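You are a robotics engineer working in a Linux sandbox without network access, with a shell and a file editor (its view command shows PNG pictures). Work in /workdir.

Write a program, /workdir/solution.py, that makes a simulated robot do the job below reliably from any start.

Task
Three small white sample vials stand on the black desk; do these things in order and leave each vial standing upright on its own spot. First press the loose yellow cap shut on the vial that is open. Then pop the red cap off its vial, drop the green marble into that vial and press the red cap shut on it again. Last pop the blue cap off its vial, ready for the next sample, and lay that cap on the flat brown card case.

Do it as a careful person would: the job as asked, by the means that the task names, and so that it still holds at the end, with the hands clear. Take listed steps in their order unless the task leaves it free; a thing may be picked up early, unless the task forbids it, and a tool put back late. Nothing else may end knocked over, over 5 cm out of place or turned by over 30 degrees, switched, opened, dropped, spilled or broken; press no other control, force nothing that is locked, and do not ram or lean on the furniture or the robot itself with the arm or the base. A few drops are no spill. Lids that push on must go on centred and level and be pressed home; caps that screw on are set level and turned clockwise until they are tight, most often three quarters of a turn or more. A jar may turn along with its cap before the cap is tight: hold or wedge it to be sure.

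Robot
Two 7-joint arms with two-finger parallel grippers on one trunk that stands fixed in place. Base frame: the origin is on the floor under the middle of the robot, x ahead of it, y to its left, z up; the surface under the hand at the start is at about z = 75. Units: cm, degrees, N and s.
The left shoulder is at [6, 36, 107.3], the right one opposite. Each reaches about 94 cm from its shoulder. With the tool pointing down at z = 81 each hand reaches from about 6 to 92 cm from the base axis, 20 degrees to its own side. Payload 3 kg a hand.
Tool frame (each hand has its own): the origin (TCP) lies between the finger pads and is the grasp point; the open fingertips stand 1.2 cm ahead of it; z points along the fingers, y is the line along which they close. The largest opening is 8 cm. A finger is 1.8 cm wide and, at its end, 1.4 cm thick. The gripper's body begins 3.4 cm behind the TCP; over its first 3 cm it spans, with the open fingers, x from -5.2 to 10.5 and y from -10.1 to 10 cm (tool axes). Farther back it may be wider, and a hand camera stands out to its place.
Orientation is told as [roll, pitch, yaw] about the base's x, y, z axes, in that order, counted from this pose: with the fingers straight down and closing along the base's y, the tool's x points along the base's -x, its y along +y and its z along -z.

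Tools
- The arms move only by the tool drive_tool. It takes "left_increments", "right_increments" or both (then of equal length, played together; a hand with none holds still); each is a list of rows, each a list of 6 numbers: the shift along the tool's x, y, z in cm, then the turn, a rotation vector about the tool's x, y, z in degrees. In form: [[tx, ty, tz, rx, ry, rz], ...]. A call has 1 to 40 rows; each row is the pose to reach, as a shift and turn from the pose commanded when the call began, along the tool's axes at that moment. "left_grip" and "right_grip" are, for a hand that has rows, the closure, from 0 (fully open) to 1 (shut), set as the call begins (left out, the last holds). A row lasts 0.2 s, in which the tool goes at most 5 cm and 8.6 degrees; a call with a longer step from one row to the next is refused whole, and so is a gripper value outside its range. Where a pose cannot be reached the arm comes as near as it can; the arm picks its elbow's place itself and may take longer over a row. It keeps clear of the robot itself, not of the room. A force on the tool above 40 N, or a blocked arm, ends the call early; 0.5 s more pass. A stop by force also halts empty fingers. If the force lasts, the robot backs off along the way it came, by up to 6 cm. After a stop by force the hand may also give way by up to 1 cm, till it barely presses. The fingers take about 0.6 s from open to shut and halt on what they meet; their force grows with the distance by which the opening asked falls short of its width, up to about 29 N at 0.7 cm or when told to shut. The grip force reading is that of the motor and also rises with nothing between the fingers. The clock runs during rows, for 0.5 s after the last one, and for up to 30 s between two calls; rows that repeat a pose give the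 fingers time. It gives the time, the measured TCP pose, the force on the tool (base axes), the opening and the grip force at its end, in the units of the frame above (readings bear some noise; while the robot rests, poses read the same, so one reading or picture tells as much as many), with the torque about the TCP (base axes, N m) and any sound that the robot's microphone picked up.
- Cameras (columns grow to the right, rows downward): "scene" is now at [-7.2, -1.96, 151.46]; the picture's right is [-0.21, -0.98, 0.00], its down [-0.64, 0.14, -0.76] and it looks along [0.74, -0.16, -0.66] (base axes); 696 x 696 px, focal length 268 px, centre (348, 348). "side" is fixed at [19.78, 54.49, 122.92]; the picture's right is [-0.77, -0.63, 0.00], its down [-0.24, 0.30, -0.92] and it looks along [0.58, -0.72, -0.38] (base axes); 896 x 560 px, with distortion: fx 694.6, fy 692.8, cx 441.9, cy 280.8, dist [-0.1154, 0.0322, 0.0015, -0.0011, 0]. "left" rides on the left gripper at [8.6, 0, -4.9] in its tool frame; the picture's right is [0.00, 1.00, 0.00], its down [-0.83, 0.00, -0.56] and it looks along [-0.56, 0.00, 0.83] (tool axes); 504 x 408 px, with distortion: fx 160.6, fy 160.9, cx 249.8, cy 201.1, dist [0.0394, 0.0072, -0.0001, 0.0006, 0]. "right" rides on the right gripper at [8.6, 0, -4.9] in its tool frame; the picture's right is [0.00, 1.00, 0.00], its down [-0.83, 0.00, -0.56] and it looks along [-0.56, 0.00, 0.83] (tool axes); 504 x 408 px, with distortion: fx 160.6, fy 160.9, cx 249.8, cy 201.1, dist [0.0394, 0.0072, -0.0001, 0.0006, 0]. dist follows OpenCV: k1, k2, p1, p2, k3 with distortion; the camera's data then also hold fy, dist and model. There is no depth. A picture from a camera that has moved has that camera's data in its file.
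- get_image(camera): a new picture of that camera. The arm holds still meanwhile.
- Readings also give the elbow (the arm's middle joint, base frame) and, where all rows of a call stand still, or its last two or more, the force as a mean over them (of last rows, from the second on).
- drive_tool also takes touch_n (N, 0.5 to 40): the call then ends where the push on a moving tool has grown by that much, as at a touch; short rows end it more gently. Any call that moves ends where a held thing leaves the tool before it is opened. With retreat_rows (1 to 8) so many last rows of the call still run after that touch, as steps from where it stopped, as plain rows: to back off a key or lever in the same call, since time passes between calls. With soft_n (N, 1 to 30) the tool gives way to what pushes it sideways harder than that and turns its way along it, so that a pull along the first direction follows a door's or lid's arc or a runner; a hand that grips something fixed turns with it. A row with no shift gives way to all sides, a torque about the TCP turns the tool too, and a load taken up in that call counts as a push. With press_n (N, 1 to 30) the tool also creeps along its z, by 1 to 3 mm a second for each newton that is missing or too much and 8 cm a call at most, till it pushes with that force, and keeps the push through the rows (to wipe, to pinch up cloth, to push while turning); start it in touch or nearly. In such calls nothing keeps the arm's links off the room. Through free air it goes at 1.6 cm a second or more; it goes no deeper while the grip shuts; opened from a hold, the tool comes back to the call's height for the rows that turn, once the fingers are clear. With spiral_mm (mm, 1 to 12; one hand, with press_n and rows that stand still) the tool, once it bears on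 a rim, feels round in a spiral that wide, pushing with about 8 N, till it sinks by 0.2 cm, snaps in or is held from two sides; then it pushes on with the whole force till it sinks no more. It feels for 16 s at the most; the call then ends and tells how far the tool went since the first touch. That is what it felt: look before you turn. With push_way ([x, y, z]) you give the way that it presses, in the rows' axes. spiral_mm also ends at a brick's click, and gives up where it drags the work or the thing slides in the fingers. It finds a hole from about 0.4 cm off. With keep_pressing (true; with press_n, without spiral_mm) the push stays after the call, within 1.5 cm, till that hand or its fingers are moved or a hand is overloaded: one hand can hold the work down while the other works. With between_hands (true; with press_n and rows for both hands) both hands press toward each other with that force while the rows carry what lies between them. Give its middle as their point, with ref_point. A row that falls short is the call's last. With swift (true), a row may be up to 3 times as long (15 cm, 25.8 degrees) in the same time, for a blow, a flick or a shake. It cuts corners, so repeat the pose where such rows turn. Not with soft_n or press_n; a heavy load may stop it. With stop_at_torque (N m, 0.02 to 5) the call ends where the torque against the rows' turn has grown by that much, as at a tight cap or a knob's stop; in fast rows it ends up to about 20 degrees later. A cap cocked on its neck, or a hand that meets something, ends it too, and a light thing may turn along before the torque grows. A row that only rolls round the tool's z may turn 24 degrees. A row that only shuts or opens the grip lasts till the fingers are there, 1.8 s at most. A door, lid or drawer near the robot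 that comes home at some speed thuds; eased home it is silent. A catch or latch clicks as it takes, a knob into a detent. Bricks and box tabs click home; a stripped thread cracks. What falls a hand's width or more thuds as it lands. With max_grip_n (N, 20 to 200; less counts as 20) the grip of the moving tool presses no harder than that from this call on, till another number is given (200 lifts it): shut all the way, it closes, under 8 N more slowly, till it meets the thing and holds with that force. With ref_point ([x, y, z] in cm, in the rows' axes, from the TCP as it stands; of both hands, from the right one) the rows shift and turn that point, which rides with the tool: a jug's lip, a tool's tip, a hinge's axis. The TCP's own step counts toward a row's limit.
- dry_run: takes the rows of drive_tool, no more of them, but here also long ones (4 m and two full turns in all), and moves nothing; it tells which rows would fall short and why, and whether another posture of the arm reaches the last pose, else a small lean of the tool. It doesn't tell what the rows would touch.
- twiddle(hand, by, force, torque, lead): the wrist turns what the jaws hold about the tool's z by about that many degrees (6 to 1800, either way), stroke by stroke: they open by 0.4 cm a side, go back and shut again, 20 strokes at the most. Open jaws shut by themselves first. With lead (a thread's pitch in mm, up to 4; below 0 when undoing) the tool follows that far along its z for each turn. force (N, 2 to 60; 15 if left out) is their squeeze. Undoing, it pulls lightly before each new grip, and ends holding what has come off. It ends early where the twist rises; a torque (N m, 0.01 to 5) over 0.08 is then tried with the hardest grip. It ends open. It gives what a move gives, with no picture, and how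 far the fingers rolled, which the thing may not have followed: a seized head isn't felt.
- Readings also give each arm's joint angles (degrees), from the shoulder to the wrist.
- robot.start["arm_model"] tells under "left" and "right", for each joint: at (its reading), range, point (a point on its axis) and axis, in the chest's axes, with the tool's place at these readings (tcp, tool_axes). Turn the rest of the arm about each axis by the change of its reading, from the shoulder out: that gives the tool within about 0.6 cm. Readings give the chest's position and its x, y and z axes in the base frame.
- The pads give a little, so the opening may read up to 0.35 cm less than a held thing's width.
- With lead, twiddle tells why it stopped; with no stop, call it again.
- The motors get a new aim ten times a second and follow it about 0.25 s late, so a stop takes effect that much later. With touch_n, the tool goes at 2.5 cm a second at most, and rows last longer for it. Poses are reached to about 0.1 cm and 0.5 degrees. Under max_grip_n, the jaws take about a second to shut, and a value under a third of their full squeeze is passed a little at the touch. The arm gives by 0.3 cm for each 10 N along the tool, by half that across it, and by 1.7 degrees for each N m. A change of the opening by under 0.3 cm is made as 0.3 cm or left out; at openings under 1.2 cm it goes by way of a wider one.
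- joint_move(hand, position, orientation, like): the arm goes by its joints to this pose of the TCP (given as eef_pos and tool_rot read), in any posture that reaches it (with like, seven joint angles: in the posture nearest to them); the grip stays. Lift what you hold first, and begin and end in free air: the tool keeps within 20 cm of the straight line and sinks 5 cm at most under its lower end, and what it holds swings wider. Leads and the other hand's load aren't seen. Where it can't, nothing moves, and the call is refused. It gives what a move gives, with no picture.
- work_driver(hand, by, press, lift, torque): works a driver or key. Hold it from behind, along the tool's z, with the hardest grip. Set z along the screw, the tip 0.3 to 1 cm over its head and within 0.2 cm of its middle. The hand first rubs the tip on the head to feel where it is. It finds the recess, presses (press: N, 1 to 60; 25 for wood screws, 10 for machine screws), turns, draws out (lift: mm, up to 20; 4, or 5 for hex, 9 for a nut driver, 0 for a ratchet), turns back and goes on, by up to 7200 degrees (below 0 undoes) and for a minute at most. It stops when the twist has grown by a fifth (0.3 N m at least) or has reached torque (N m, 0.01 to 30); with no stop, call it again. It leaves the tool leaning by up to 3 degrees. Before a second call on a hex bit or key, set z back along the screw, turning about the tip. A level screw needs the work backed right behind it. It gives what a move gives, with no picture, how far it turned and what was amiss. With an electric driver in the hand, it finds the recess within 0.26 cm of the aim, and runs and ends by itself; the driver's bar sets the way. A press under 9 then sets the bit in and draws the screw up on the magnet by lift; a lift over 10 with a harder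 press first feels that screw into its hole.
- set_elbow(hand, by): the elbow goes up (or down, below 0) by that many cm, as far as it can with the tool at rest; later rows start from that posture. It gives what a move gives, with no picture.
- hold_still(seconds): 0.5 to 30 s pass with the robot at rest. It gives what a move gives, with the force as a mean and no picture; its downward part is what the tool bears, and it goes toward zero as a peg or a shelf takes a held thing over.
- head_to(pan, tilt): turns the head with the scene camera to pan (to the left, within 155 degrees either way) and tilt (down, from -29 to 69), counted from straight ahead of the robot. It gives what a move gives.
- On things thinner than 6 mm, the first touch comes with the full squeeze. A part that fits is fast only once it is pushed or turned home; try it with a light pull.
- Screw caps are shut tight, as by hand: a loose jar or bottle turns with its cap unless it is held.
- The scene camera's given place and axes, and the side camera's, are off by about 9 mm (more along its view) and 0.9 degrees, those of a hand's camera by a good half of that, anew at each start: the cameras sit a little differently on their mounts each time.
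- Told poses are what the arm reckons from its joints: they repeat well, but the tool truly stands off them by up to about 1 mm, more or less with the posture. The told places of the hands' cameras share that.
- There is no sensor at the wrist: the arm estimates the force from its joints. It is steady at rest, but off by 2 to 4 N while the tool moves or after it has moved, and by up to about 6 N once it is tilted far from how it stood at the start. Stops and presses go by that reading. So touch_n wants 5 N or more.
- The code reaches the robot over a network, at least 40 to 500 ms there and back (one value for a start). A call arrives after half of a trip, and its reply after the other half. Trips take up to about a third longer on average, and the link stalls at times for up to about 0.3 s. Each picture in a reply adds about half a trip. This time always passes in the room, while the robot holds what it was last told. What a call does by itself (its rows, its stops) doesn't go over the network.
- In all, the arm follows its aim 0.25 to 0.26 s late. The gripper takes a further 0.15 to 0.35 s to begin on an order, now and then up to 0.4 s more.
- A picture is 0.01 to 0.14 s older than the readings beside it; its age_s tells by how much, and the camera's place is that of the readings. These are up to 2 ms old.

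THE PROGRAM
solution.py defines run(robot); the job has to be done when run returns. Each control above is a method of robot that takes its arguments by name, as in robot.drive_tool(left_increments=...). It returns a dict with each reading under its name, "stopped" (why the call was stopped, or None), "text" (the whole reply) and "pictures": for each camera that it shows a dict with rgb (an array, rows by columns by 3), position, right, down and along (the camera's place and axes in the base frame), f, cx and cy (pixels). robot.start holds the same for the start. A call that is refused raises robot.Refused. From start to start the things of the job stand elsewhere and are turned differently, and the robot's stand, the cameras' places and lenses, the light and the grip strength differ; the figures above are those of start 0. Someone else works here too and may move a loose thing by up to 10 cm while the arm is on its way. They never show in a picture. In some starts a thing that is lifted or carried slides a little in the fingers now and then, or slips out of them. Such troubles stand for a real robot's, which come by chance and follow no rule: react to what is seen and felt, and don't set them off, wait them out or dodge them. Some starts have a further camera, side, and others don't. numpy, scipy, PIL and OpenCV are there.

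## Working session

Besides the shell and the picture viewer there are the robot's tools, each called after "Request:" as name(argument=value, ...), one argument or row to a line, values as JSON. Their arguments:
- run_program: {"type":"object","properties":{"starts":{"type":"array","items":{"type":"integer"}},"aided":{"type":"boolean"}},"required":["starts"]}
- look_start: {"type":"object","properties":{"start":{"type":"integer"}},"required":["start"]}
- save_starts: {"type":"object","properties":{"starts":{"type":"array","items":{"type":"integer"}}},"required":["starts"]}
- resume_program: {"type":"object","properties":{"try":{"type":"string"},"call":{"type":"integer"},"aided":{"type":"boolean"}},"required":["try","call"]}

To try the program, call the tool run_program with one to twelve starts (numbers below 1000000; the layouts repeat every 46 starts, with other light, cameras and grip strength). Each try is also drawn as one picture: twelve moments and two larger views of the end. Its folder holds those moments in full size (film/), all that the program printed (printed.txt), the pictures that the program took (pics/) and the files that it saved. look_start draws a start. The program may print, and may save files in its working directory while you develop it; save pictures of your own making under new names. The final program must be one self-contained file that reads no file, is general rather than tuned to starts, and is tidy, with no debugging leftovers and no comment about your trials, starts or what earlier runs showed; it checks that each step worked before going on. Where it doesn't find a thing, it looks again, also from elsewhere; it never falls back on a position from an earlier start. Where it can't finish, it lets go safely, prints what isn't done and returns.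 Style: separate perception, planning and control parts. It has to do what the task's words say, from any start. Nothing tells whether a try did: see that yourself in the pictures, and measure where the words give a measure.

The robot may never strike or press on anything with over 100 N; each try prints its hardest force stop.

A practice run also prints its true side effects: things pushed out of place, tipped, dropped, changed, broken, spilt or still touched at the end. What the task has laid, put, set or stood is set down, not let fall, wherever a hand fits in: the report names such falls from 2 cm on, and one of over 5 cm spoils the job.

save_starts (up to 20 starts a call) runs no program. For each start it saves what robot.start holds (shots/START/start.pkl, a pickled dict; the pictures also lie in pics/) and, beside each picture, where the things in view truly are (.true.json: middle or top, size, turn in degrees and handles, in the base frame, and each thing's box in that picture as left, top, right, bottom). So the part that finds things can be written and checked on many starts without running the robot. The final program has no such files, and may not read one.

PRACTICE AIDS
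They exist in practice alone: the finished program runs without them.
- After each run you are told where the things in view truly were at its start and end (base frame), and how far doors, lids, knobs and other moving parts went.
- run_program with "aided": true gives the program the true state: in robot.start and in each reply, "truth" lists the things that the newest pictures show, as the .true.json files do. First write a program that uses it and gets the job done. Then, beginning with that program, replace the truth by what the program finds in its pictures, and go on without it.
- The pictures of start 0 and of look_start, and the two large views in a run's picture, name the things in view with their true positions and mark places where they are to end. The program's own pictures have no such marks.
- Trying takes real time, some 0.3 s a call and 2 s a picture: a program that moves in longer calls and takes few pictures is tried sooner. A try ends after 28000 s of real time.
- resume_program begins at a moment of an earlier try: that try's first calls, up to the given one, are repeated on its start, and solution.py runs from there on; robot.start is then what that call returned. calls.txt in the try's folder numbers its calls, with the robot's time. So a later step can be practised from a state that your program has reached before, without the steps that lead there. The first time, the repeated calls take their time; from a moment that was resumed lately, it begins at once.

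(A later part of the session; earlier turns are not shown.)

```bash
cd /workdir && cat src/p4_control.py src/p5_task.py
```

```text
# ======================================================================================
# Control
# ======================================================================================

class Driver:
    """Moves the arms, and keeps the latest readings and the pose that each hand was last told."""

    HOP = np.array([25.0, 25.0, 30.0, 30.0, 45.0, 45.0, 60.0])   # the most that each joint turns in one call
    GUARD = 12.0        # a push of so many N ends a careful move
    MOST_FORCE = 31.0   # a cap is not pressed or pulled on from here

    def __init__(self, robot, arms):
        self.robot, self.arms, self.readings = robot, arms, robot.start
        self.postures, self.aims, self.sounds = {}, {}, []
        self.note(robot.start, {hand: self.pose(hand) for hand in HANDS})

    def note(self, readings, aims):
        self.readings = readings
        self.sounds += [line for line in readings["text"].splitlines() if line.startswith("heard")]
        self.postures.update({hand: np.array(readings[f"{hand}_joint angles"]) for hand in HANDS})
        self.aims.update({hand: self.pose(hand) for hand in aims} if readings["stopped"] else aims)
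        if readings["stopped"]:
            raise Setback(f"a move was cut short ({readings['stopped']})")

    def pose(self, hand):
        rotation = Rotation.from_euler("xyz", self.readings[f"{hand}_tool_rot"], degrees=True).as_matrix()
        return Pose(np.array(self.readings[f"{hand}_eef_pos"]), rotation @ TOOL_DOWN)

    def lag(self, hand):
        """The way from where the hand is to where it was told to be."""
        return self.aims[hand].position - self.pose(hand).position

    def width(self, hand):
        return self.readings[f"{hand}_width"]

    def lifting_force(self, hand):
        return self.readings[f"{hand}_ft_force"][2]

    def heard(self, sound):
        return any(sound in line for line in self.sounds)

    def drive(self, paths, **options):
        """Take one or both hands through their lists of closely spaced poses."""
        for hand, path in paths.items():
            start = self.aims[hand]
            options[f"{hand}_increments"] = [
                np.concatenate([(pose.position - start.position) @ start.rotation,
                                Rotation.from_matrix(start.rotation.T @ pose.rotation).as_rotvec(degrees=True)]).tolist()
                for pose in path]
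        self.note(self.robot.drive_tool(**options), {hand: path[-1] for hand, path in paths.items()})

    def grip(self, hand, opening):
        if abs(opening - self.width(hand)) > 0.25:
            self.drive({hand: [self.aims[hand]] * 2}, **{f"{hand}_grip": 1 - opening / FULL_OPENING})

    def move(self, hand, *corners, step=1.5, **options):
        """Go in straight lines through the poses."""
        ends = zip([self.aims[hand], *corners], corners)
        self.drive({hand: [pose for start, end in ends for pose in between(start, end, step, 4.0)]}, **options)

    def ease(self, hand, goal, may_touch=False):
        """Go straight to a pose, slowly and ready to stop at a touch."""
        try:
            if np.linalg.norm(goal.position - self.aims[hand].position) > 0.05:
                self.move(hand, goal, step=0.45, touch_n=self.GUARD)
        except Setback:
            if not may_touch:
                raise
        if np.linalg.norm(self.lag(hand)) > 0.4 + 0.4 * may_touch or "leant on" in self.readings["text"]:
            raise Setback(f"the {hand} arm is hindered")

    def travel(self, goal, postures):
        """Go through free air to a stance, in hops short enough to stay on the planned way."""
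        hand, hops = goal.hand, []
        for start, end in zip([self.postures[hand]] + postures, postures):
            count = int(np.ceil((np.abs(end - start) / self.HOP).max() - 0.05))
            hops += list(np.linspace(start, end, count + 1)[1:])
        stops = [(self.arms[hand].pose(joints), joints) for joints in hops[:-1]] + [(goal.pose, goal.joints)]
        for pose, joints in stops:
            self.hop(Stance(hand, pose, joints))

    def hop(self, stance):
        angles = Rotation.from_matrix(stance.pose.rotation @ TOOL_DOWN).as_euler("xyz", degrees=True)
        try:
            readings = self.robot.joint_move(hand=stance.hand, position=stance.pose.position.tolist(),
                                             orientation=angles.tolist(), like=stance.joints.tolist())
        except self.robot.Refused as refusal:
            raise Setback(f"the {stance.hand} arm cannot go there ({refusal})") from refusal
        self.note(readings, {stance.hand: stance.pose})

    def glide(self, stances):
        """Go slowly through closely spaced stances, putting the elbow right whenever it has wandered."""
        hand = stances[0].hand
        for indices in np.array_split(np.arange(len(stances)), len(stances) // 16 + 1):
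            self.drive({hand: [stances[index].pose for index in indices]})
            if np.abs(self.postures[hand] - stances[indices[-1]].joints).max() > 8:
                self.hop(stances[indices[-1]])

    def strain(self, steps, sound, play):
        """Shift hands up or down step by step, each on its line, until the sound is heard; then let the force off.

        It ends unheard at the greatest force, or when a hand has gone further than the play. Tells if it was heard.
        """
        starts = {hand: self.aims[hand] for hand in steps}
        idle = {hand: self.lifting_force(hand) for hand in steps}
        for _ in range(24):
            gone = {hand: self.pose(hand).position - starts[hand].position for hand in steps}
            if self.heard(sound) or any(abs(self.lifting_force(hand) - idle[hand]) > self.MOST_FORCE
                                        or abs(gone[hand][2]) > play for hand in steps):
                break
            self.drive({hand: [shifted(self.aims[hand], step * UP - 0.6 * gone[hand] * LEVEL)]
                        for hand, step in steps.items()})
        self.drive({hand: [shifted(start, (self.pose(hand).position - start.position) * UP)] * 2
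                    for hand, start in starts.items()})
        return self.heard(sound)

    def press_until_snap(self, hand):
        return self.strain({hand: -0.2}, "snap", play=0.9)

    def pull_until_pop(self, holder, puller):
        """Draw the cap up while the holder keeps the vial down on the desk."""
        self.sounds.clear()
        return self.strain({holder: -0.16, puller: 0.16}, "pop", play=1.0)




# ======================================================================================
# The job
# ======================================================================================

Step = namedtuple("Step", "words needs done action")


class Job:
    """The steps of the job, each checked and, after a setback, tried afresh."""

    ATTEMPTS = 6
    SURVEY = [(110, 0, 33), (180, -15, 33), (260, 0, 33), (0, 30, 37)]    # swing, lean and height of the views
    TALL_LOOKS = [(0, 15, 42), (90, 15, 42)]
    CLOSE_LOOKS = [(0, 30, 19), (180, 15, 19)]

    def __init__(self, robot):
        self.arms = {hand: Arm(robot.start, hand) for hand in HANDS}
        self.driver = Driver(robot, self.arms)
        self.eyes = Eyes(robot)
        self.scene, self.loads = self.eyes.scene, self.eyes.scene.loads
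        self.planner = Planner(self.arms, self.scene, self.driver.postures)
        self.ways_out = {}     # for each hand in a tight place, in the order they went in, the poses to leave by
        self.inspected = False

    # ---- getting about ----

    def go(self, stance):
        hand = stance.hand
        stances = self.loads[hand] and self.planner.ferry(self.driver.aims[hand], stance, self.driver.width(hand))
        if stances:
            self.driver.glide(stances)
        else:
            self.driver.travel(stance, self.planner.route(stance, self.driver.width(hand)))

    def parked(self, hand):
        return np.linalg.norm(self.planner.parking(hand).pose.position - self.driver.aims[hand].position) < 2

    def park(self, hand):
        if not self.parked(hand):
            self.go(self.planner.parking(hand))

    def back_out(self, hand):
        """Leave a tight place the way the hand came."""
        if hand in self.ways_out:
            self.driver.move(hand, *reversed(self.ways_out.pop(hand)))

    # ---- looking ----

    def look(self, hand):
        """Update the scene from the hand's camera; tells what was seen."""
        return self.eyes.look(hand, self.driver.aims[hand])

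    def look_from(self, hand, target, view):
        """Look at a point of the desk from a view, if the hand can get there."""
        try:
            stance = self.planner.viewpoint(hand, np.append(target[:2], self.scene.desk), *view)
        except Setback:
            return
        self.park(other(hand))
        self.go(stance)
        self.look(hand)

    def survey(self):
        """Look over the desk from high up with both hands, to find the things and gauge the cameras."""
        self.eyes.glance()
        for hand, view in itertools.product(HANDS, self.SURVEY):
            self.look_from(hand, self.scene.middle(), view)
        self.eyes.map_tall_things()
        for view in self.TALL_LOOKS * bool(len(self.scene.tall)):
            target = self.scene.tall.mean(axis=0)
            self.look_from(min(HANDS, key=lambda hand: np.linalg.norm(self.arms[hand].shoulder - target)), target, view)
        self.eyes.map_tall_things()
        self.scene.homes = dict(self.scene.places)

    def find(self, name):
        """Make sure of a thing's place, looking from close by and then from all round if it has gone."""
        hands, middle = sorted(HANDS, key=self.parked), self.scene.middle()
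        nearby = itertools.product(hands, [self.scene.last_places.get(name, middle)], self.CLOSE_LOOKS)
        for hand, target, view in [*nearby, *itertools.product(hands[::-1], [middle], self.SURVEY)]:
            if name not in self.scene.places:
                self.look_from(hand, target, view)
        if name not in self.scene.places:
            raise Setback(f"the {name} is nowhere to be seen")

    def drift(self, hand, name, planned):
        """Look at a thing and tell how far it is from where it was planned for, which must be little."""
        if name not in self.look(hand):
            self.scene.forget(name)
            raise Setback(f"the {name} is not where it was")
        shift = self.scene.places[name] - planned
        if np.linalg.norm(shift) > 0.8:
            raise Setback(f"the {name} has moved")
        return shift

    # ---- handling ----

    def approach(self, grip, name, standoffs):
        """Bring the open fingers round a thing by way of the standoffs, looking at it before each stage."""
        hand, planned = grip.hand, self.scene.places[name]
        self.driver.grip(hand, opening_for(name))
        self.go(self.planner.nearby(grip, standoffs[0]))
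        for standoff in standoffs[1:] + [0.0, 0.0]:
            self.ways_out.setdefault(hand, []).append(self.driver.aims[hand])
            self.driver.ease(hand, shifted(grip.pose, self.drift(hand, name, planned) + standoff))

    def holds(self, hand, name):
        return abs(self.driver.width(hand) + 0.15 - 2 * shape_of(name).radius) < 0.2

    def clasp(self, hand, name):
        self.driver.grip(hand, 0.0)
        if not self.holds(hand, name):
            raise Setback(f"the fingers have no good hold of the {name}")

    def take_up(self, hand, name, pose):
        """Note that the thing that was gripped at this pose now rides with the hand."""
        centre = (self.scene.places[name] - pose.position) @ pose.rotation
        self.loads[hand] = Load(name, centre * [1, 0, 1], level_lean(lean_of(pose.rotation), self.scene.yaws.get(name)))
        self.scene.forget(name)
        self.ways_out[hand] = [shifted(pose, LIFT * UP)]

    def load_place(self, hand):
        return self.driver.aims[hand].position + self.driver.aims[hand].rotation @ self.loads[hand].centre

    def let_go(self, hand):
        """Open the fingers and leave; tells what the hand's camera sees then."""
        name = self.loads[hand].name
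        self.scene.last_places[name] = self.load_place(hand)
        self.driver.grip(hand, opening_for(name))
        self.loads[hand] = None
        self.back_out(hand)
        return self.look(hand)

    def pick(self, name, goals, level=False):
        """Lift a thing with the hand that suits it and the goals; tells which hand."""
        grip, axis = self.planner.pick(name, goals, level), self.scene.yaws.get(name)
        self.park(other(grip.hand))
        self.approach(grip, name, [HOVER * UP, 2.0 * UP])
        if not same_axis(axis, self.scene.yaws.get(name)):
            raise Setback(f"the {name} does not lie as it seemed to")
        self.clasp(grip.hand, name)
        self.take_up(grip.hand, name, self.driver.aims[grip.hand])
        self.back_out(grip.hand)
        return grip.hand

    def carry(self, hand, target, plan, gap):
        """Bring the load down to a gap over the goal that plan chooses on the target thing, or till it touches."""
        planned = self.scene.places.get(target)
        stance, goal = plan()
        rotation = stance.pose.rotation
        above, peek = delivery_detours(rotation)
        self.go(self.planner.nearby(stance, peek))
        if target:
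            goal = goal + self.drift(hand, target, planned)
        down = resting_pose(self.loads[hand], goal, rotation)
        self.ways_out[hand] = [shifted(down, peek), shifted(down, above)]
        self.driver.move(hand, shifted(down, above), step=0.8)
        self.driver.sounds.clear()
        self.driver.ease(hand, shifted(down, 0.8 * UP))
        self.look(hand)
        self.driver.ease(hand, shifted(resting_pose(self.loads[hand], goal, rotation), gap * UP), may_touch=True)
        if not self.holds(hand, self.loads[hand].name):
            raise Setback(f"the {self.loads[hand].name} has slipped")

    def carry_to_vial(self, name, vial, gap):
        """Pick up a thing and hold it at a gap over the mouth of a vial; tells with which hand."""
        level = name != "marble"
        hand = self.pick(name, [self.scene.top(vial)], level)
        self.carry(hand, vial, lambda: self.planner.put(
            hand, self.loads[hand], self.scene.top(vial)[None], np.zeros(1), level), gap)
        return hand

    def set_down(self, hand, on_card=False):
        """Lay the load on the card case, or on a free spot of the desk nearby."""
        spots = self.planner.card_spots() if on_card else self.planner.free_spots(self.driver.aims[hand].position)
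        self.carry(hand, "card" if on_card else None, lambda: self.planner.put(hand, self.loads[hand], *spots), 0.05)
        self.let_go(hand)

    def lay_flat(self, name):
        """Lay a cap down that stands on its edge."""
        self.set_down(self.pick(name, self.planner.free_spots(self.scene.places[name])[0][:3]))

    # ---- the steps ----

    def close_vial(self, colour):
        cap = f"{colour} cap"
        if cap in self.scene.yaws:
            return self.lay_flat(cap)
        hand = self.carry_to_vial(cap, f"{colour} vial", 0.2)
        if not self.driver.press_until_snap(hand):
            raise Setback(f"the {cap} did not snap shut")
        self.scene.seat_cap(colour)
        self.let_go(hand)

    def open_vial(self, colour, onto_card=False):
        vial, cap = f"{colour} vial", f"{colour} cap"
        hold, pull = self.planner.pop(colour)
        retreat = -BACK_OFF * ahead_of(hold.pose.rotation)
        self.park(hold.hand)
        self.approach(pull, cap, [HOVER * UP, 2.0 * UP])
        self.approach(hold, cap, [retreat + HOVER * UP, retreat])
        self.clasp(hold.hand, vial)
        self.clasp(pull.hand, cap)
        gripped = self.driver.aims[pull.hand]
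        if not self.driver.pull_until_pop(hold.hand, pull.hand):
            raise Setback(f"the {cap} did not come off")
        self.scene.shut.remove(colour)
        self.take_up(pull.hand, cap, gripped)
        self.driver.grip(hold.hand, opening_for(vial))
        self.back_out(hold.hand)
        self.park(hold.hand)
        self.back_out(pull.hand)
        self.set_down(pull.hand, onto_card and self.reaches_card(pull.hand))

    def reaches_card(self, hand):
        try:
            return "card" in self.scene.places and self.planner.put(hand, self.loads[hand], *self.planner.card_spots())
        except Setback:
            return False

    def drop_marble(self):
        self.let_go(self.carry_to_vial("marble", "red vial", 0.1))

    def lay_on_card(self, name):
        if name in self.scene.yaws:
            return self.lay_flat(name)
        spots, penalties = self.planner.card_spots()
        nearest = [min(spots, key=lambda spot: np.linalg.norm(spot - arm.shoulder)) for arm in self.arms.values()]
        self.set_down(self.pick(name, [spots[penalties.argmin()]] + nearest), on_card=True)

    def inspect(self):
        """Find the vials afresh, each by its cap or its mouth, which show where they should only if it is upright."""
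        tops = [f"{colour} cap" if colour in self.scene.shut else f"{colour} vial" for colour in COLOURS]
        for name in tops:
            self.scene.forget(name)
        for name in tops:
            self.find(name)
        self.inspected = True

    def steps(self):
        scene = self.scene
        return [
            Step("find the things on the desk", [], lambda: bool(scene.homes), self.survey),
            Step("press the yellow cap shut", ["yellow cap", "yellow vial"],
                 lambda: "yellow" in scene.shut, lambda: self.close_vial("yellow")),
            Step("pop the red cap off", ["marble", "red cap"],
                 lambda: "red" not in scene.shut, lambda: self.open_vial("red")),
            Step("drop the marble into the red cap's vial", ["red vial", "red cap", "marble"],
                 lambda: scene.in_vial("marble", "red vial"), self.drop_marble),
            Step("press the red cap shut", ["red cap", "red vial"],
                 lambda: "red" in scene.shut, lambda: self.close_vial("red")),
            Step("pop the blue cap off", ["blue cap"],
                 lambda: "blue" not in scene.shut, lambda: self.open_vial("blue", onto_card=True)),
            Step("lay the blue cap on the card case", ["card", "blue cap"],
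                 lambda: scene.on_card("blue cap"), lambda: self.lay_on_card("blue cap")),
            Step("see that the vials stand upright", [], lambda: self.inspected, self.inspect),
            Step("take the hands clear", [], lambda: all(map(self.parked, HANDS)), self.park_both),
        ]

    def park_both(self):
        for hand in HANDS:
            self.park(hand)

    # ---- setbacks ----

    def recover(self):
        """After a setback: let go of what is not carried, leave the tight places and put down what is."""
        for hand in reversed(list(self.ways_out)):
            self.free_fingers(hand)
            self.back_out(hand)
        for hand in HANDS:
            self.free_fingers(hand)
            if self.loads[hand]:
                self.park(other(hand))
                self.set_down(hand)
            elif not self.parked(hand):
                self.look(hand)

    def free_fingers(self, hand):
        if self.loads[hand] and self.driver.width(hand) < 0.5:
            self.scene.last_places[self.loads[hand].name] = self.load_place(hand)
            self.loads[hand] = None
        if not self.loads[hand] and self.driver.width(hand) < 3.4:
            self.driver.grip(hand, opening_for("vial"))

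    @staticmethod
    def attempt(action):
        """Run an action; a setback is reported, not raised."""
        try:
            action()
            return True
        except Setback as setback:
            print(f"Setback: {setback}.")
            return False

    def perform(self, step):
        for name in step.needs:
            self.find(name)
        if not step.done():
            step.action()

    def achieve(self, step):
        for _ in range(self.ATTEMPTS):
            if not step.done() and not self.attempt(lambda: self.perform(step)):
                self.planner.shunned += self.driver.aims.values()
                any(self.attempt(self.recover) for _ in range(3))
        return step.done()

    def run(self):
        steps = self.steps()
        for index, step in enumerate(steps):
            if not self.achieve(step):
                self.attempt(self.park_both)
                print("Not done: " + "; ".join(left.words for left in steps[index:-1]) + ".")
                return
        print("The job is done.")


def run(robot):
    Job(robot).run()
```

```bash
cd /workdir && cat src/p2_scene.py src/p2_percept.py src/p2_stub.py src/trace.py
```

```text
# ---- what is known ----

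Load = namedtuple("Load", "name centre lean")   # a held thing: centre in the tool frame, lean that makes it level


class Scene:
    """What is known of the desk and the things on it."""

    TALL_RADIUS = 1.0
    UNMAPPED_HEIGHT = 22.0    # the hands stay this far over the desk until they have seen what stands on it

    def __init__(self):
        self.desk = DESK_HEIGHT
        self.places = {}                # the centre of each thing that is known to rest somewhere
        self.yaws = {}                  # how the card case is turned, and the axis of a cap that stands on its edge
        self.tracks = {}                # the sightings of each thing since it last moved
        self.last_places = {}           # where each thing was when it was lost from view
        self.loads = dict.fromkeys(HANDS)
        self.shut = {"red", "blue"}     # the colours of the caps that sit on their vials
        self.homes = {}                 # the places before any thing was handled
        self.tall = np.zeros((0, 3))    # points of tall things nearby

    @property
    def floor(self):
        return self.desk + (0.0 if self.homes else self.UNMAPPED_HEIGHT)

    def ground(self):
        """Where things are and were, so where the desk is free of furniture."""
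        return np.array([*self.homes.values(), *self.places.values()] or [[WORKING_REACH, 0.0, self.desk]])

    def middle(self):
        return np.append((self.ground().min(axis=0) + self.ground().max(axis=0))[:2] / 2, self.desk)

    def rise(self, name):
        """The height of a thing's centre over what it rests on."""
        return shape_of(name).radius if name in self.yaws else shape_of(name).height / 2

    def top(self, name):
        return self.places[name] + UP * shape_of(name).height / 2

    def forget(self, name):
        if name in self.places:
            self.last_places[name] = self.places[name]
        for record in (self.places, self.yaws, self.tracks):
            record.pop(name, None)

    def expect(self, name, centre):
        self.forget(name)
        self.places[name] = centre

    def seat_cap(self, colour):
        self.shut.add(colour)
        self.expect(f"{colour} cap", self.top(f"{colour} vial") + UP * SHAPES["cap"].height / 2)

    def over_vial(self, point, vial):
        return vial in self.places and np.linalg.norm((point - self.places[vial]) * LEVEL) < SHAPES["vial"].radius

    def over_card(self, point, inset=0.0):
        return "card" in self.places and all(
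            np.abs((point - self.places["card"]) @ turn([0, 0, self.yaws["card"]]))[:2] < CARD_SIZE[:2] / 2 - inset)

    def in_vial(self, name, vial):
        return name in self.places and self.over_vial(self.places[name], vial)

    def on_card(self, name):
        return (name in self.places and name not in self.yaws
                and self.over_card(self.places[name], shape_of(name).radius / 2))


Sighting = namedtuple("Sighting", "source told ray height")    # the ray is in the camera's frame


class Eyes:
    """Keeps the scene up to date from the pictures, and gauges from them how the cameras sit on their mounts."""

    MOUNT_SPREADS = {"left": 0.5, "right": 0.5, "scene": 0.9}    # in cm and in degrees
    MERITS = {"cap": (0.45, 0.75), "marble": (0.45, 0.8), "vial": (0.35, 0.7), "card": (0.5, 0.92)}
    CLOSE = 20.0      # the latest sighting from within this distance counts alone
    RANGE = 30.0      # how far from the middle of the things one is looked for
    STRAY = 12.0      # how far from its last place a thing is looked for

    def __init__(self, robot):
        self.robot, self.scene = robot, Scene()
        self.mounts = {source: np.zeros(6) for source in self.MOUNT_SPREADS}
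        self.landmarks = []    # every track that a coloured thing has had
        self.overviews = []    # the pictures from which the room is mapped

    def glance(self):
        """Get a first idea of where the things are, from the pictures of the start."""
        pictures = self.robot.start["pictures"]
        self.overviews = [(source, pictures[source]) for source in self.mounts if source in pictures]
        for source, picture in self.overviews:
            if source in HANDS or not self.scene.places:
                self.absorb(View(source, picture, self.mounts[source]))

    def look(self, hand, pose):
        """Take a picture with the hand, which is at the pose; tells the names of the things seen."""
        return self.digest(hand, pose, self.robot.get_image(camera=hand)["pictures"][hand])

    def digest(self, hand, pose, picture):
        if not self.scene.homes:
            self.overviews.append((hand, picture))
        seen = self.absorb(View(hand, picture, self.mounts[hand]))
        if self.scene.loads[hand]:
            self.gauge_load(View(hand, picture, self.mounts[hand]), pose)
        return seen

    # ---- finding the things ----

    def absorb(self, view):
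        scene = self.scene
        held = [load.name for load in self.scene.loads.values() if load]
        names = ["card"] * bool(scene.places) + [f"{colour} vial" for colour in COLOURS if colour not in scene.shut]
        seen = {name for name in [*names, *HUES] if name not in held and self.note(view, name)}
        self.calibrate()
        for name, track in scene.tracks.items():
            points, weights = self.track_points(track, self.mounts)
            close = name != "card" and np.linalg.norm(points[-1] - track[-1].told.position) < self.CLOSE
            scene.places[name] = points[-1] if close else np.average(points, axis=0, weights=weights ** 2)
        for colour in scene.shut:
            if f"{colour} cap" in scene.places:
                drop = (SHAPES["cap"].height + SHAPES["vial"].height) / 2
                scene.expect(f"{colour} vial", scene.places[f"{colour} cap"] - UP * drop)
        return seen

    def findings(self, view, name):
        scene, expected = self.scene, self.scene.places.get(name)
        if name in HUES:
            return self.coloured_findings(view, name)
        if not scene.places:
            return []
        around, reach = (scene.middle(), self.RANGE) if expected is None else (expected, self.STRAY)
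        return (find_card if name == "card" else find_rim)(view, np.append(around[:2], scene.desk), reach, expected)

    def coloured_findings(self, view, name):
        """Findings of a cap or the marble on each thing that it could rest on."""
        scene, shape, outline = self.scene, shape_of(name), OUTLINES[name.split()[-1]]
        vials = [f"{colour} vial" for colour in COLOURS if colour not in scene.shut and f"{colour} vial" in scene.places]
        vial_top = scene.desk + SHAPES["vial"].height
        if name.split()[0] in scene.shut:
            return find_coloured(view, name, [(vial_top + shape.height / 2, outline, None)])
        findings = []
        if name == "marble":
            findings += [Finding(scene.places[vial] - 0.8 * UP, 1.0) for vial in vials
                         if vial in scene.tracks and scene.tracks[vial][-1].told is view.told
                         and green_inside(view, scene.top(vial))]
        stands = [(shape.height / 2, outline, None)]
        if name != "marble":
            stands += [(shape.radius, outline @ (turn([0, 0, yaw]) @ turn([0, 90, 0])).T, yaw)
                       for yaw in np.arange(0.0, 180.0, 12.0)]
        supports = [(scene.desk, lambda point: not scene.over_card(point)),
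                    (scene.desk + CARD_SIZE[2], scene.over_card),
                    (vial_top, lambda point: any(scene.over_vial(point, vial) for vial in vials))]
        for level, bears in supports:
            rests = [(level + rise, points, yaw) for rise, points, yaw in stands]
            findings += [finding for finding in find_coloured(view, name, rests) if bears(finding.centre)]
        return findings

    def note(self, view, name):
        """Add the most credible finding of a thing to its track, or begin a new one; tells if there was any."""
        scene = self.scene
        in_place, elsewhere = self.MERITS[name.split()[-1]]
        gate = 0.9 if scene.homes else 3.0
        options = []
        for finding in self.findings(view, name):
            stays = name in scene.places and np.linalg.norm(finding.centre - scene.places[name]) < gate
            credit = finding.merit - (in_place if stays else elsewhere)
            if credit > 0 and (not scene.places or np.linalg.norm(finding.centre - scene.middle()) < 1.5 * self.RANGE):
                options.append((credit - 0.1 * (name in HUES and finding.yaw is not None), stays, finding))
        if not options:
            return False
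        _, stays, finding = max(options, key=lambda option: option[0])
        if not stays or name not in scene.tracks:
            scene.tracks[name] = []
            if name in HUES:
                self.landmarks.append(scene.tracks[name])
        ray = (finding.centre - view.camera.position) @ view.camera.rotation
        scene.tracks[name].append(Sighting(view.source, view.told, ray, finding.centre[2]))
        scene.places[name] = finding.centre
        scene.yaws.pop(name, None)
        if finding.yaw is not None:
            scene.yaws[name] = finding.yaw
        return True

    def gauge_load(self, view, pose):
        """Measure where the thing that the hand holds sits between its fingers."""
        load = self.scene.loads[view.source]
        expected = pose.position + pose.rotation @ load.centre
        tilt = Rotation.from_rotvec((lean_of(pose.rotation) - load.lean) * -pose.rotation[:, 1], degrees=True)
        rest = (expected[2], tilt.apply(OUTLINES[load.name.split()[-1]]), None)
        findings = [finding for finding in find_coloured(view, load.name, [rest])
                    if finding.merit > 0.5 and np.linalg.norm(finding.centre - expected) < 1.2]
        if findings:
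            centre = max(findings, key=lambda finding: finding.merit).centre
            self.scene.loads[view.source] = load._replace(centre=(centre - pose.position) @ pose.rotation)

    # ---- gauging the cameras ----

    @staticmethod
    def track_points(track, mounts):
        """Where each sighting puts the thing, and the inverse of how far off that may be."""
        turns = {source: turn(mount[3:]) for source, mount in mounts.items()}
        origins = np.array([told.position + told.rotation @ mounts[source][:3] for source, told, _, _ in track])
        rays = np.array([told.rotation @ turns[source] @ ray for source, told, ray, _ in track])
        points = hit_plane(origins, rays, np.array([sighting.height for sighting in track]))
        return points, 1 / (0.04 + 0.002 * np.sum(rays ** 2, axis=1) / np.abs(rays[:, 2]))

    def calibrate(self):
        """Find the mounts' errors under which the sightings of each resting thing agree best."""
        spreads = np.repeat(list(self.MOUNT_SPREADS.values()), 6)

        def disagreement(values):
            mounts, parts = dict(zip(self.mounts, values.reshape(-1, 6))), [values / spreads]
            for track in self.landmarks:
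                if len(track) > 1:
                    points, weights = self.track_points(track, mounts)
                    parts.append((points - np.average(points, axis=0, weights=weights ** 2))[:, :2].T * weights)
            return np.concatenate(parts, axis=None)

        fit = least_squares(disagreement, np.concatenate(list(self.mounts.values())), loss="soft_l1", max_nfev=20)
        self.mounts = dict(zip(self.mounts, fit.x.reshape(-1, 6)))

    # ---- the room ----

    def map_tall_things(self):
        views = [View(source, picture, self.mounts[source]) for source, picture in self.overviews]
        self.scene.tall = carve_tablet(views, self.scene.middle(), self.scene.UNMAPPED_HEIGHT)
class Eyes:
    """DEV: truth instead of pictures."""
    def __init__(self, robot):
        self.robot, self.scene, self.tablet, self.log = robot, Scene(), None, []
        self.lids = None; self.lastp = {}

    def take(self, truth, skip=None):
        seen = set(); sc = self.scene; got = {}
        lids = [np.array(t['centre']) for t in truth if t['name'] == 'sample vial lid']
        vials = [np.array(t['centre']) for t in truth if t['name'] == 'sample vial']
        if not self.lastp:
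            lids.sort(key=lambda c: c[1]); vials.sort(key=lambda c: c[1])
            for c, v in zip(('yellow', 'blue', 'red'), vials): self.lastp[c + ' vial'] = v
            for l in lids:
                c = 'yellow' if l[2] < 77 else min(('red', 'blue'), key=lambda c: np.linalg.norm(self.lastp[c + ' vial'] - l))
                self.lastp[c + ' cap'] = l
            assert len(self.lastp) == 6
        from scipy.optimize import linear_sum_assignment
        for kind, L in (('vial', vials), ('cap', lids)):
            if not L: continue
            C = np.array([[np.linalg.norm(self.lastp[f'{c} {kind}'] - l) ** .5 for c in COLOURS] for l in L])
            for i, j in zip(*linear_sum_assignment(C)): got[f'{COLOURS[j]} {kind}'] = L[i]
        for t in truth:
            if t['name'] == 'marble': got['marble'] = np.array(t['centre'])
            if t['name'] == 'card case': got['card'] = np.array(t['centre']); sc.yaws['card'] = t['yaw']
            if t['name'] == 'tablet' and self.tablet is None: self.tablet = np.array(t['centre'])
        self.lastp.update(got)
        for n, c in got.items():
            if n in skip: continue
            sc.places[n] = c; seen.add(n)
        return seen, got

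    def glance(self):
        self.held = {}
        self.take(self.robot.start['truth'], ())

    def look(self, hand, pose):
        r = self.robot.get_image(camera=hand); load = self.scene.loads[hand]
        if load: self.lastp[load.name] = pose.position + pose.rotation @ load.centre
        seen, got = self.take(r['truth'], [l.name for l in self.scene.loads.values() if l])
        if load and load.name in got: self.scene.loads[hand] = load._replace(centre=(got[load.name] - pose.position) @ pose.rotation)
        return seen

    def map_tall_things(self):
        o = self.tablet - [50.1, -26.8, 85.1]; w = np.array([.515, .857, 0]); n = np.array([.857, -.515, 0]); t = np.radians(22)
        up = UP * np.cos(t) + n * np.sin(t); c = np.array([50.1, -26.8, 85.3]) + o - 0.5 * n
        self.scene.tall = np.array([c + a * w + b * up + k * n for a in np.linspace(-12.9, 12.9, 14) for b in np.linspace(-9.8, 9.8, 10) for k in (-.6, .6)])


# DEV trace
import pickle as _pickle, inspect as _inspect, time as _time
class _Spy:
    def __init__(s, r):
        s.r = r; s.start = r.start; s.Refused = r.Refused; s.f = open('trace.txt', 'w'); s.n = 0; s.looks = 0; s.truth = None; s.true = {}; s.errs = {}
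        if 'pictures' in r.start and 'truth' in r.start and not hasattr(r, 'worst'): _pickle.dump(dict(r.start), open('start.pkl', 'wb'))
    def __getattr__(s, name):
        def call(**k):
            s.n += 1
            where = '/'.join(f.function for f in _inspect.stack()[1:11][::-1] if f.function not in ('<lambda>', 'attempt', 'achieve', 'run', 'drive', '<genexpr>', '<listcomp>', 'perform', 'hop', 'carry_to_vial'))
            try: r = getattr(s.r, name)(**k)
            except s.Refused as e: print(s.n, where, 'REFUSED', e, file=s.f, flush=True); raise
            if name == 'get_image':
                print(s.n, where, 'image', s.looks, k['camera'], file=s.f, flush=True); s.image = r; s.where = where; return r
            hs = [h for h in HANDS if h + '_increments' in k or k.get('hand') == h]
            if name == 'drive_tool' and len(hs) == 1: k['like'] = 0
            extra = [l for l in r['text'].split('\n') if l and not l.startswith(('t:', 'left_', 'right_', 'chest', 'head pan')) and 'joints allow' not in l]
            print(s.n, r['t'], where, *[(h[0], r[h + '_eef_pos'], r[h + '_ft_force'], r[h + '_width'], r[h + '_grip_force']) for h in hs],
                  *([np.round(np.array(r[hs[0] + '_joint angles']) - k['like']).astype(int)] if 'like' in k else []), *extra, file=s.f, flush=True)
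            for l in extra:
                if not l.startswith('heard: pop') and not l.startswith('heard: snap'): print('call', s.n, where, l[:130])
            s.last = r
            return r
        return call
def _named(spy, job, truth):
    from scipy.optimize import linear_sum_assignment
    got = {}; sc = job.scene; ref = {**sc.last_places, **sc.places, **{l.name: job.load_place(h) for h, l in sc.loads.items() if l}}
    for kind, word in (('vial', 'sample vial'), ('cap', 'sample vial lid')):
        L = [np.array(t['centre']) for t in truth if t['name'] == word]; N = [f'{c} {kind}' for c in COLOURS]
        if L:
            C = np.array([[np.linalg.norm(ref[n] - l) ** .5 if n in ref else 3 for n in N] for l in L])
            for i, j in zip(*linear_sum_assignment(C)): got[N[j]] = L[i]
    for t in truth:
        if t['name'] in ('marble', 'card case'): got[t['name'].split()[0]] = np.array(t['centre'])
    return got
def run(robot):
    t = _time.process_time(); spy = _Spy(robot); PLANS.clear(); job = Job(spy); look = job.look
    def spied(hand):
        sc = job.scene; load = sc.loads[hand]; before = dict(sc.places); mapped = bool(sc.homes)
        seen = look(hand); r = spy.image
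        if 'pictures' in r:
            got = _named(spy, job, r['truth']) if 'truth' in r else {}
            _pickle.dump(dict(hand=hand, pose=tuple(job.driver.aims[hand]), width=job.driver.width(hand), load=load and tuple(load), picture=r['pictures'][hand], truth=r.get('truth', []),
                              got=got, shut=set(sc.shut), mapped=mapped, where=spy.where, est=dict(sc.places), yaws=dict(sc.yaws), seen=seen, before=before), open(f'look{spy.looks:03d}.pkl', 'wb'))
            notes = [f'{n} moved to {sc.places[n].round(1)}' for n in seen if mapped and n in before and np.linalg.norm(before[n] - sc.places[n]) > 1]
            notes += [f'{n} off {(sc.places[n] - got[n]).round(1)}' for n in seen if mapped and n in got and np.linalg.norm(got[n] - sc.places[n]) > (1 if n == 'card' else .6)]
            notes += [f'{n} on edge {sc.yaws[n]}' for n in seen if n in sc.yaws and n != 'card']
            if load and np.linalg.norm(sc.loads[hand].centre - load.centre) > .25: notes.append(f'{load.name} slid {(sc.loads[hand].centre - load.centre).round(2)}')
            print('   ', *[f"{n} {sc.places[n].round(2)}" for n in sorted(seen)], *([f'load {sc.loads[hand].centre.round(2)}'] if load else []), file=spy.f, flush=True)
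            if notes: print('look', spy.looks, '; '.join(notes))
        spy.looks += 1
        return seen
    job.look = spied; job.run()
    print('; '.join(PLANS)); print('calls', spy.n, 'robot time', spy.last['t'], 'cpu %.0f' % (_time.process_time() - t))
def _describe(st):
    return f"{st.hand[0]}({azimuth_of(ahead_of(st.pose.rotation)):.0f},{lean_of(st.pose.rotation):.0f})"
PLANS = []
def _wrap(name):
    f = getattr(Planner, name)
    def g(self, *a, **k):
        r = f(self, *a, **k)
        if name == 'ferry': PLANS.append('h%.0f' % (np.median([s.pose.position[2] for s in r]) - 76.5) if r else 'NOFERRY')
        else: PLANS.append(name + ' ' + ' '.join(_describe(x) for x in ([r] if isinstance(r, Stance) else r) if isinstance(x, Stance)))
        return r
    setattr(Planner, name, g)
for _n in ('pick', 'put', 'pop', 'ferry'): _wrap(_n)
```

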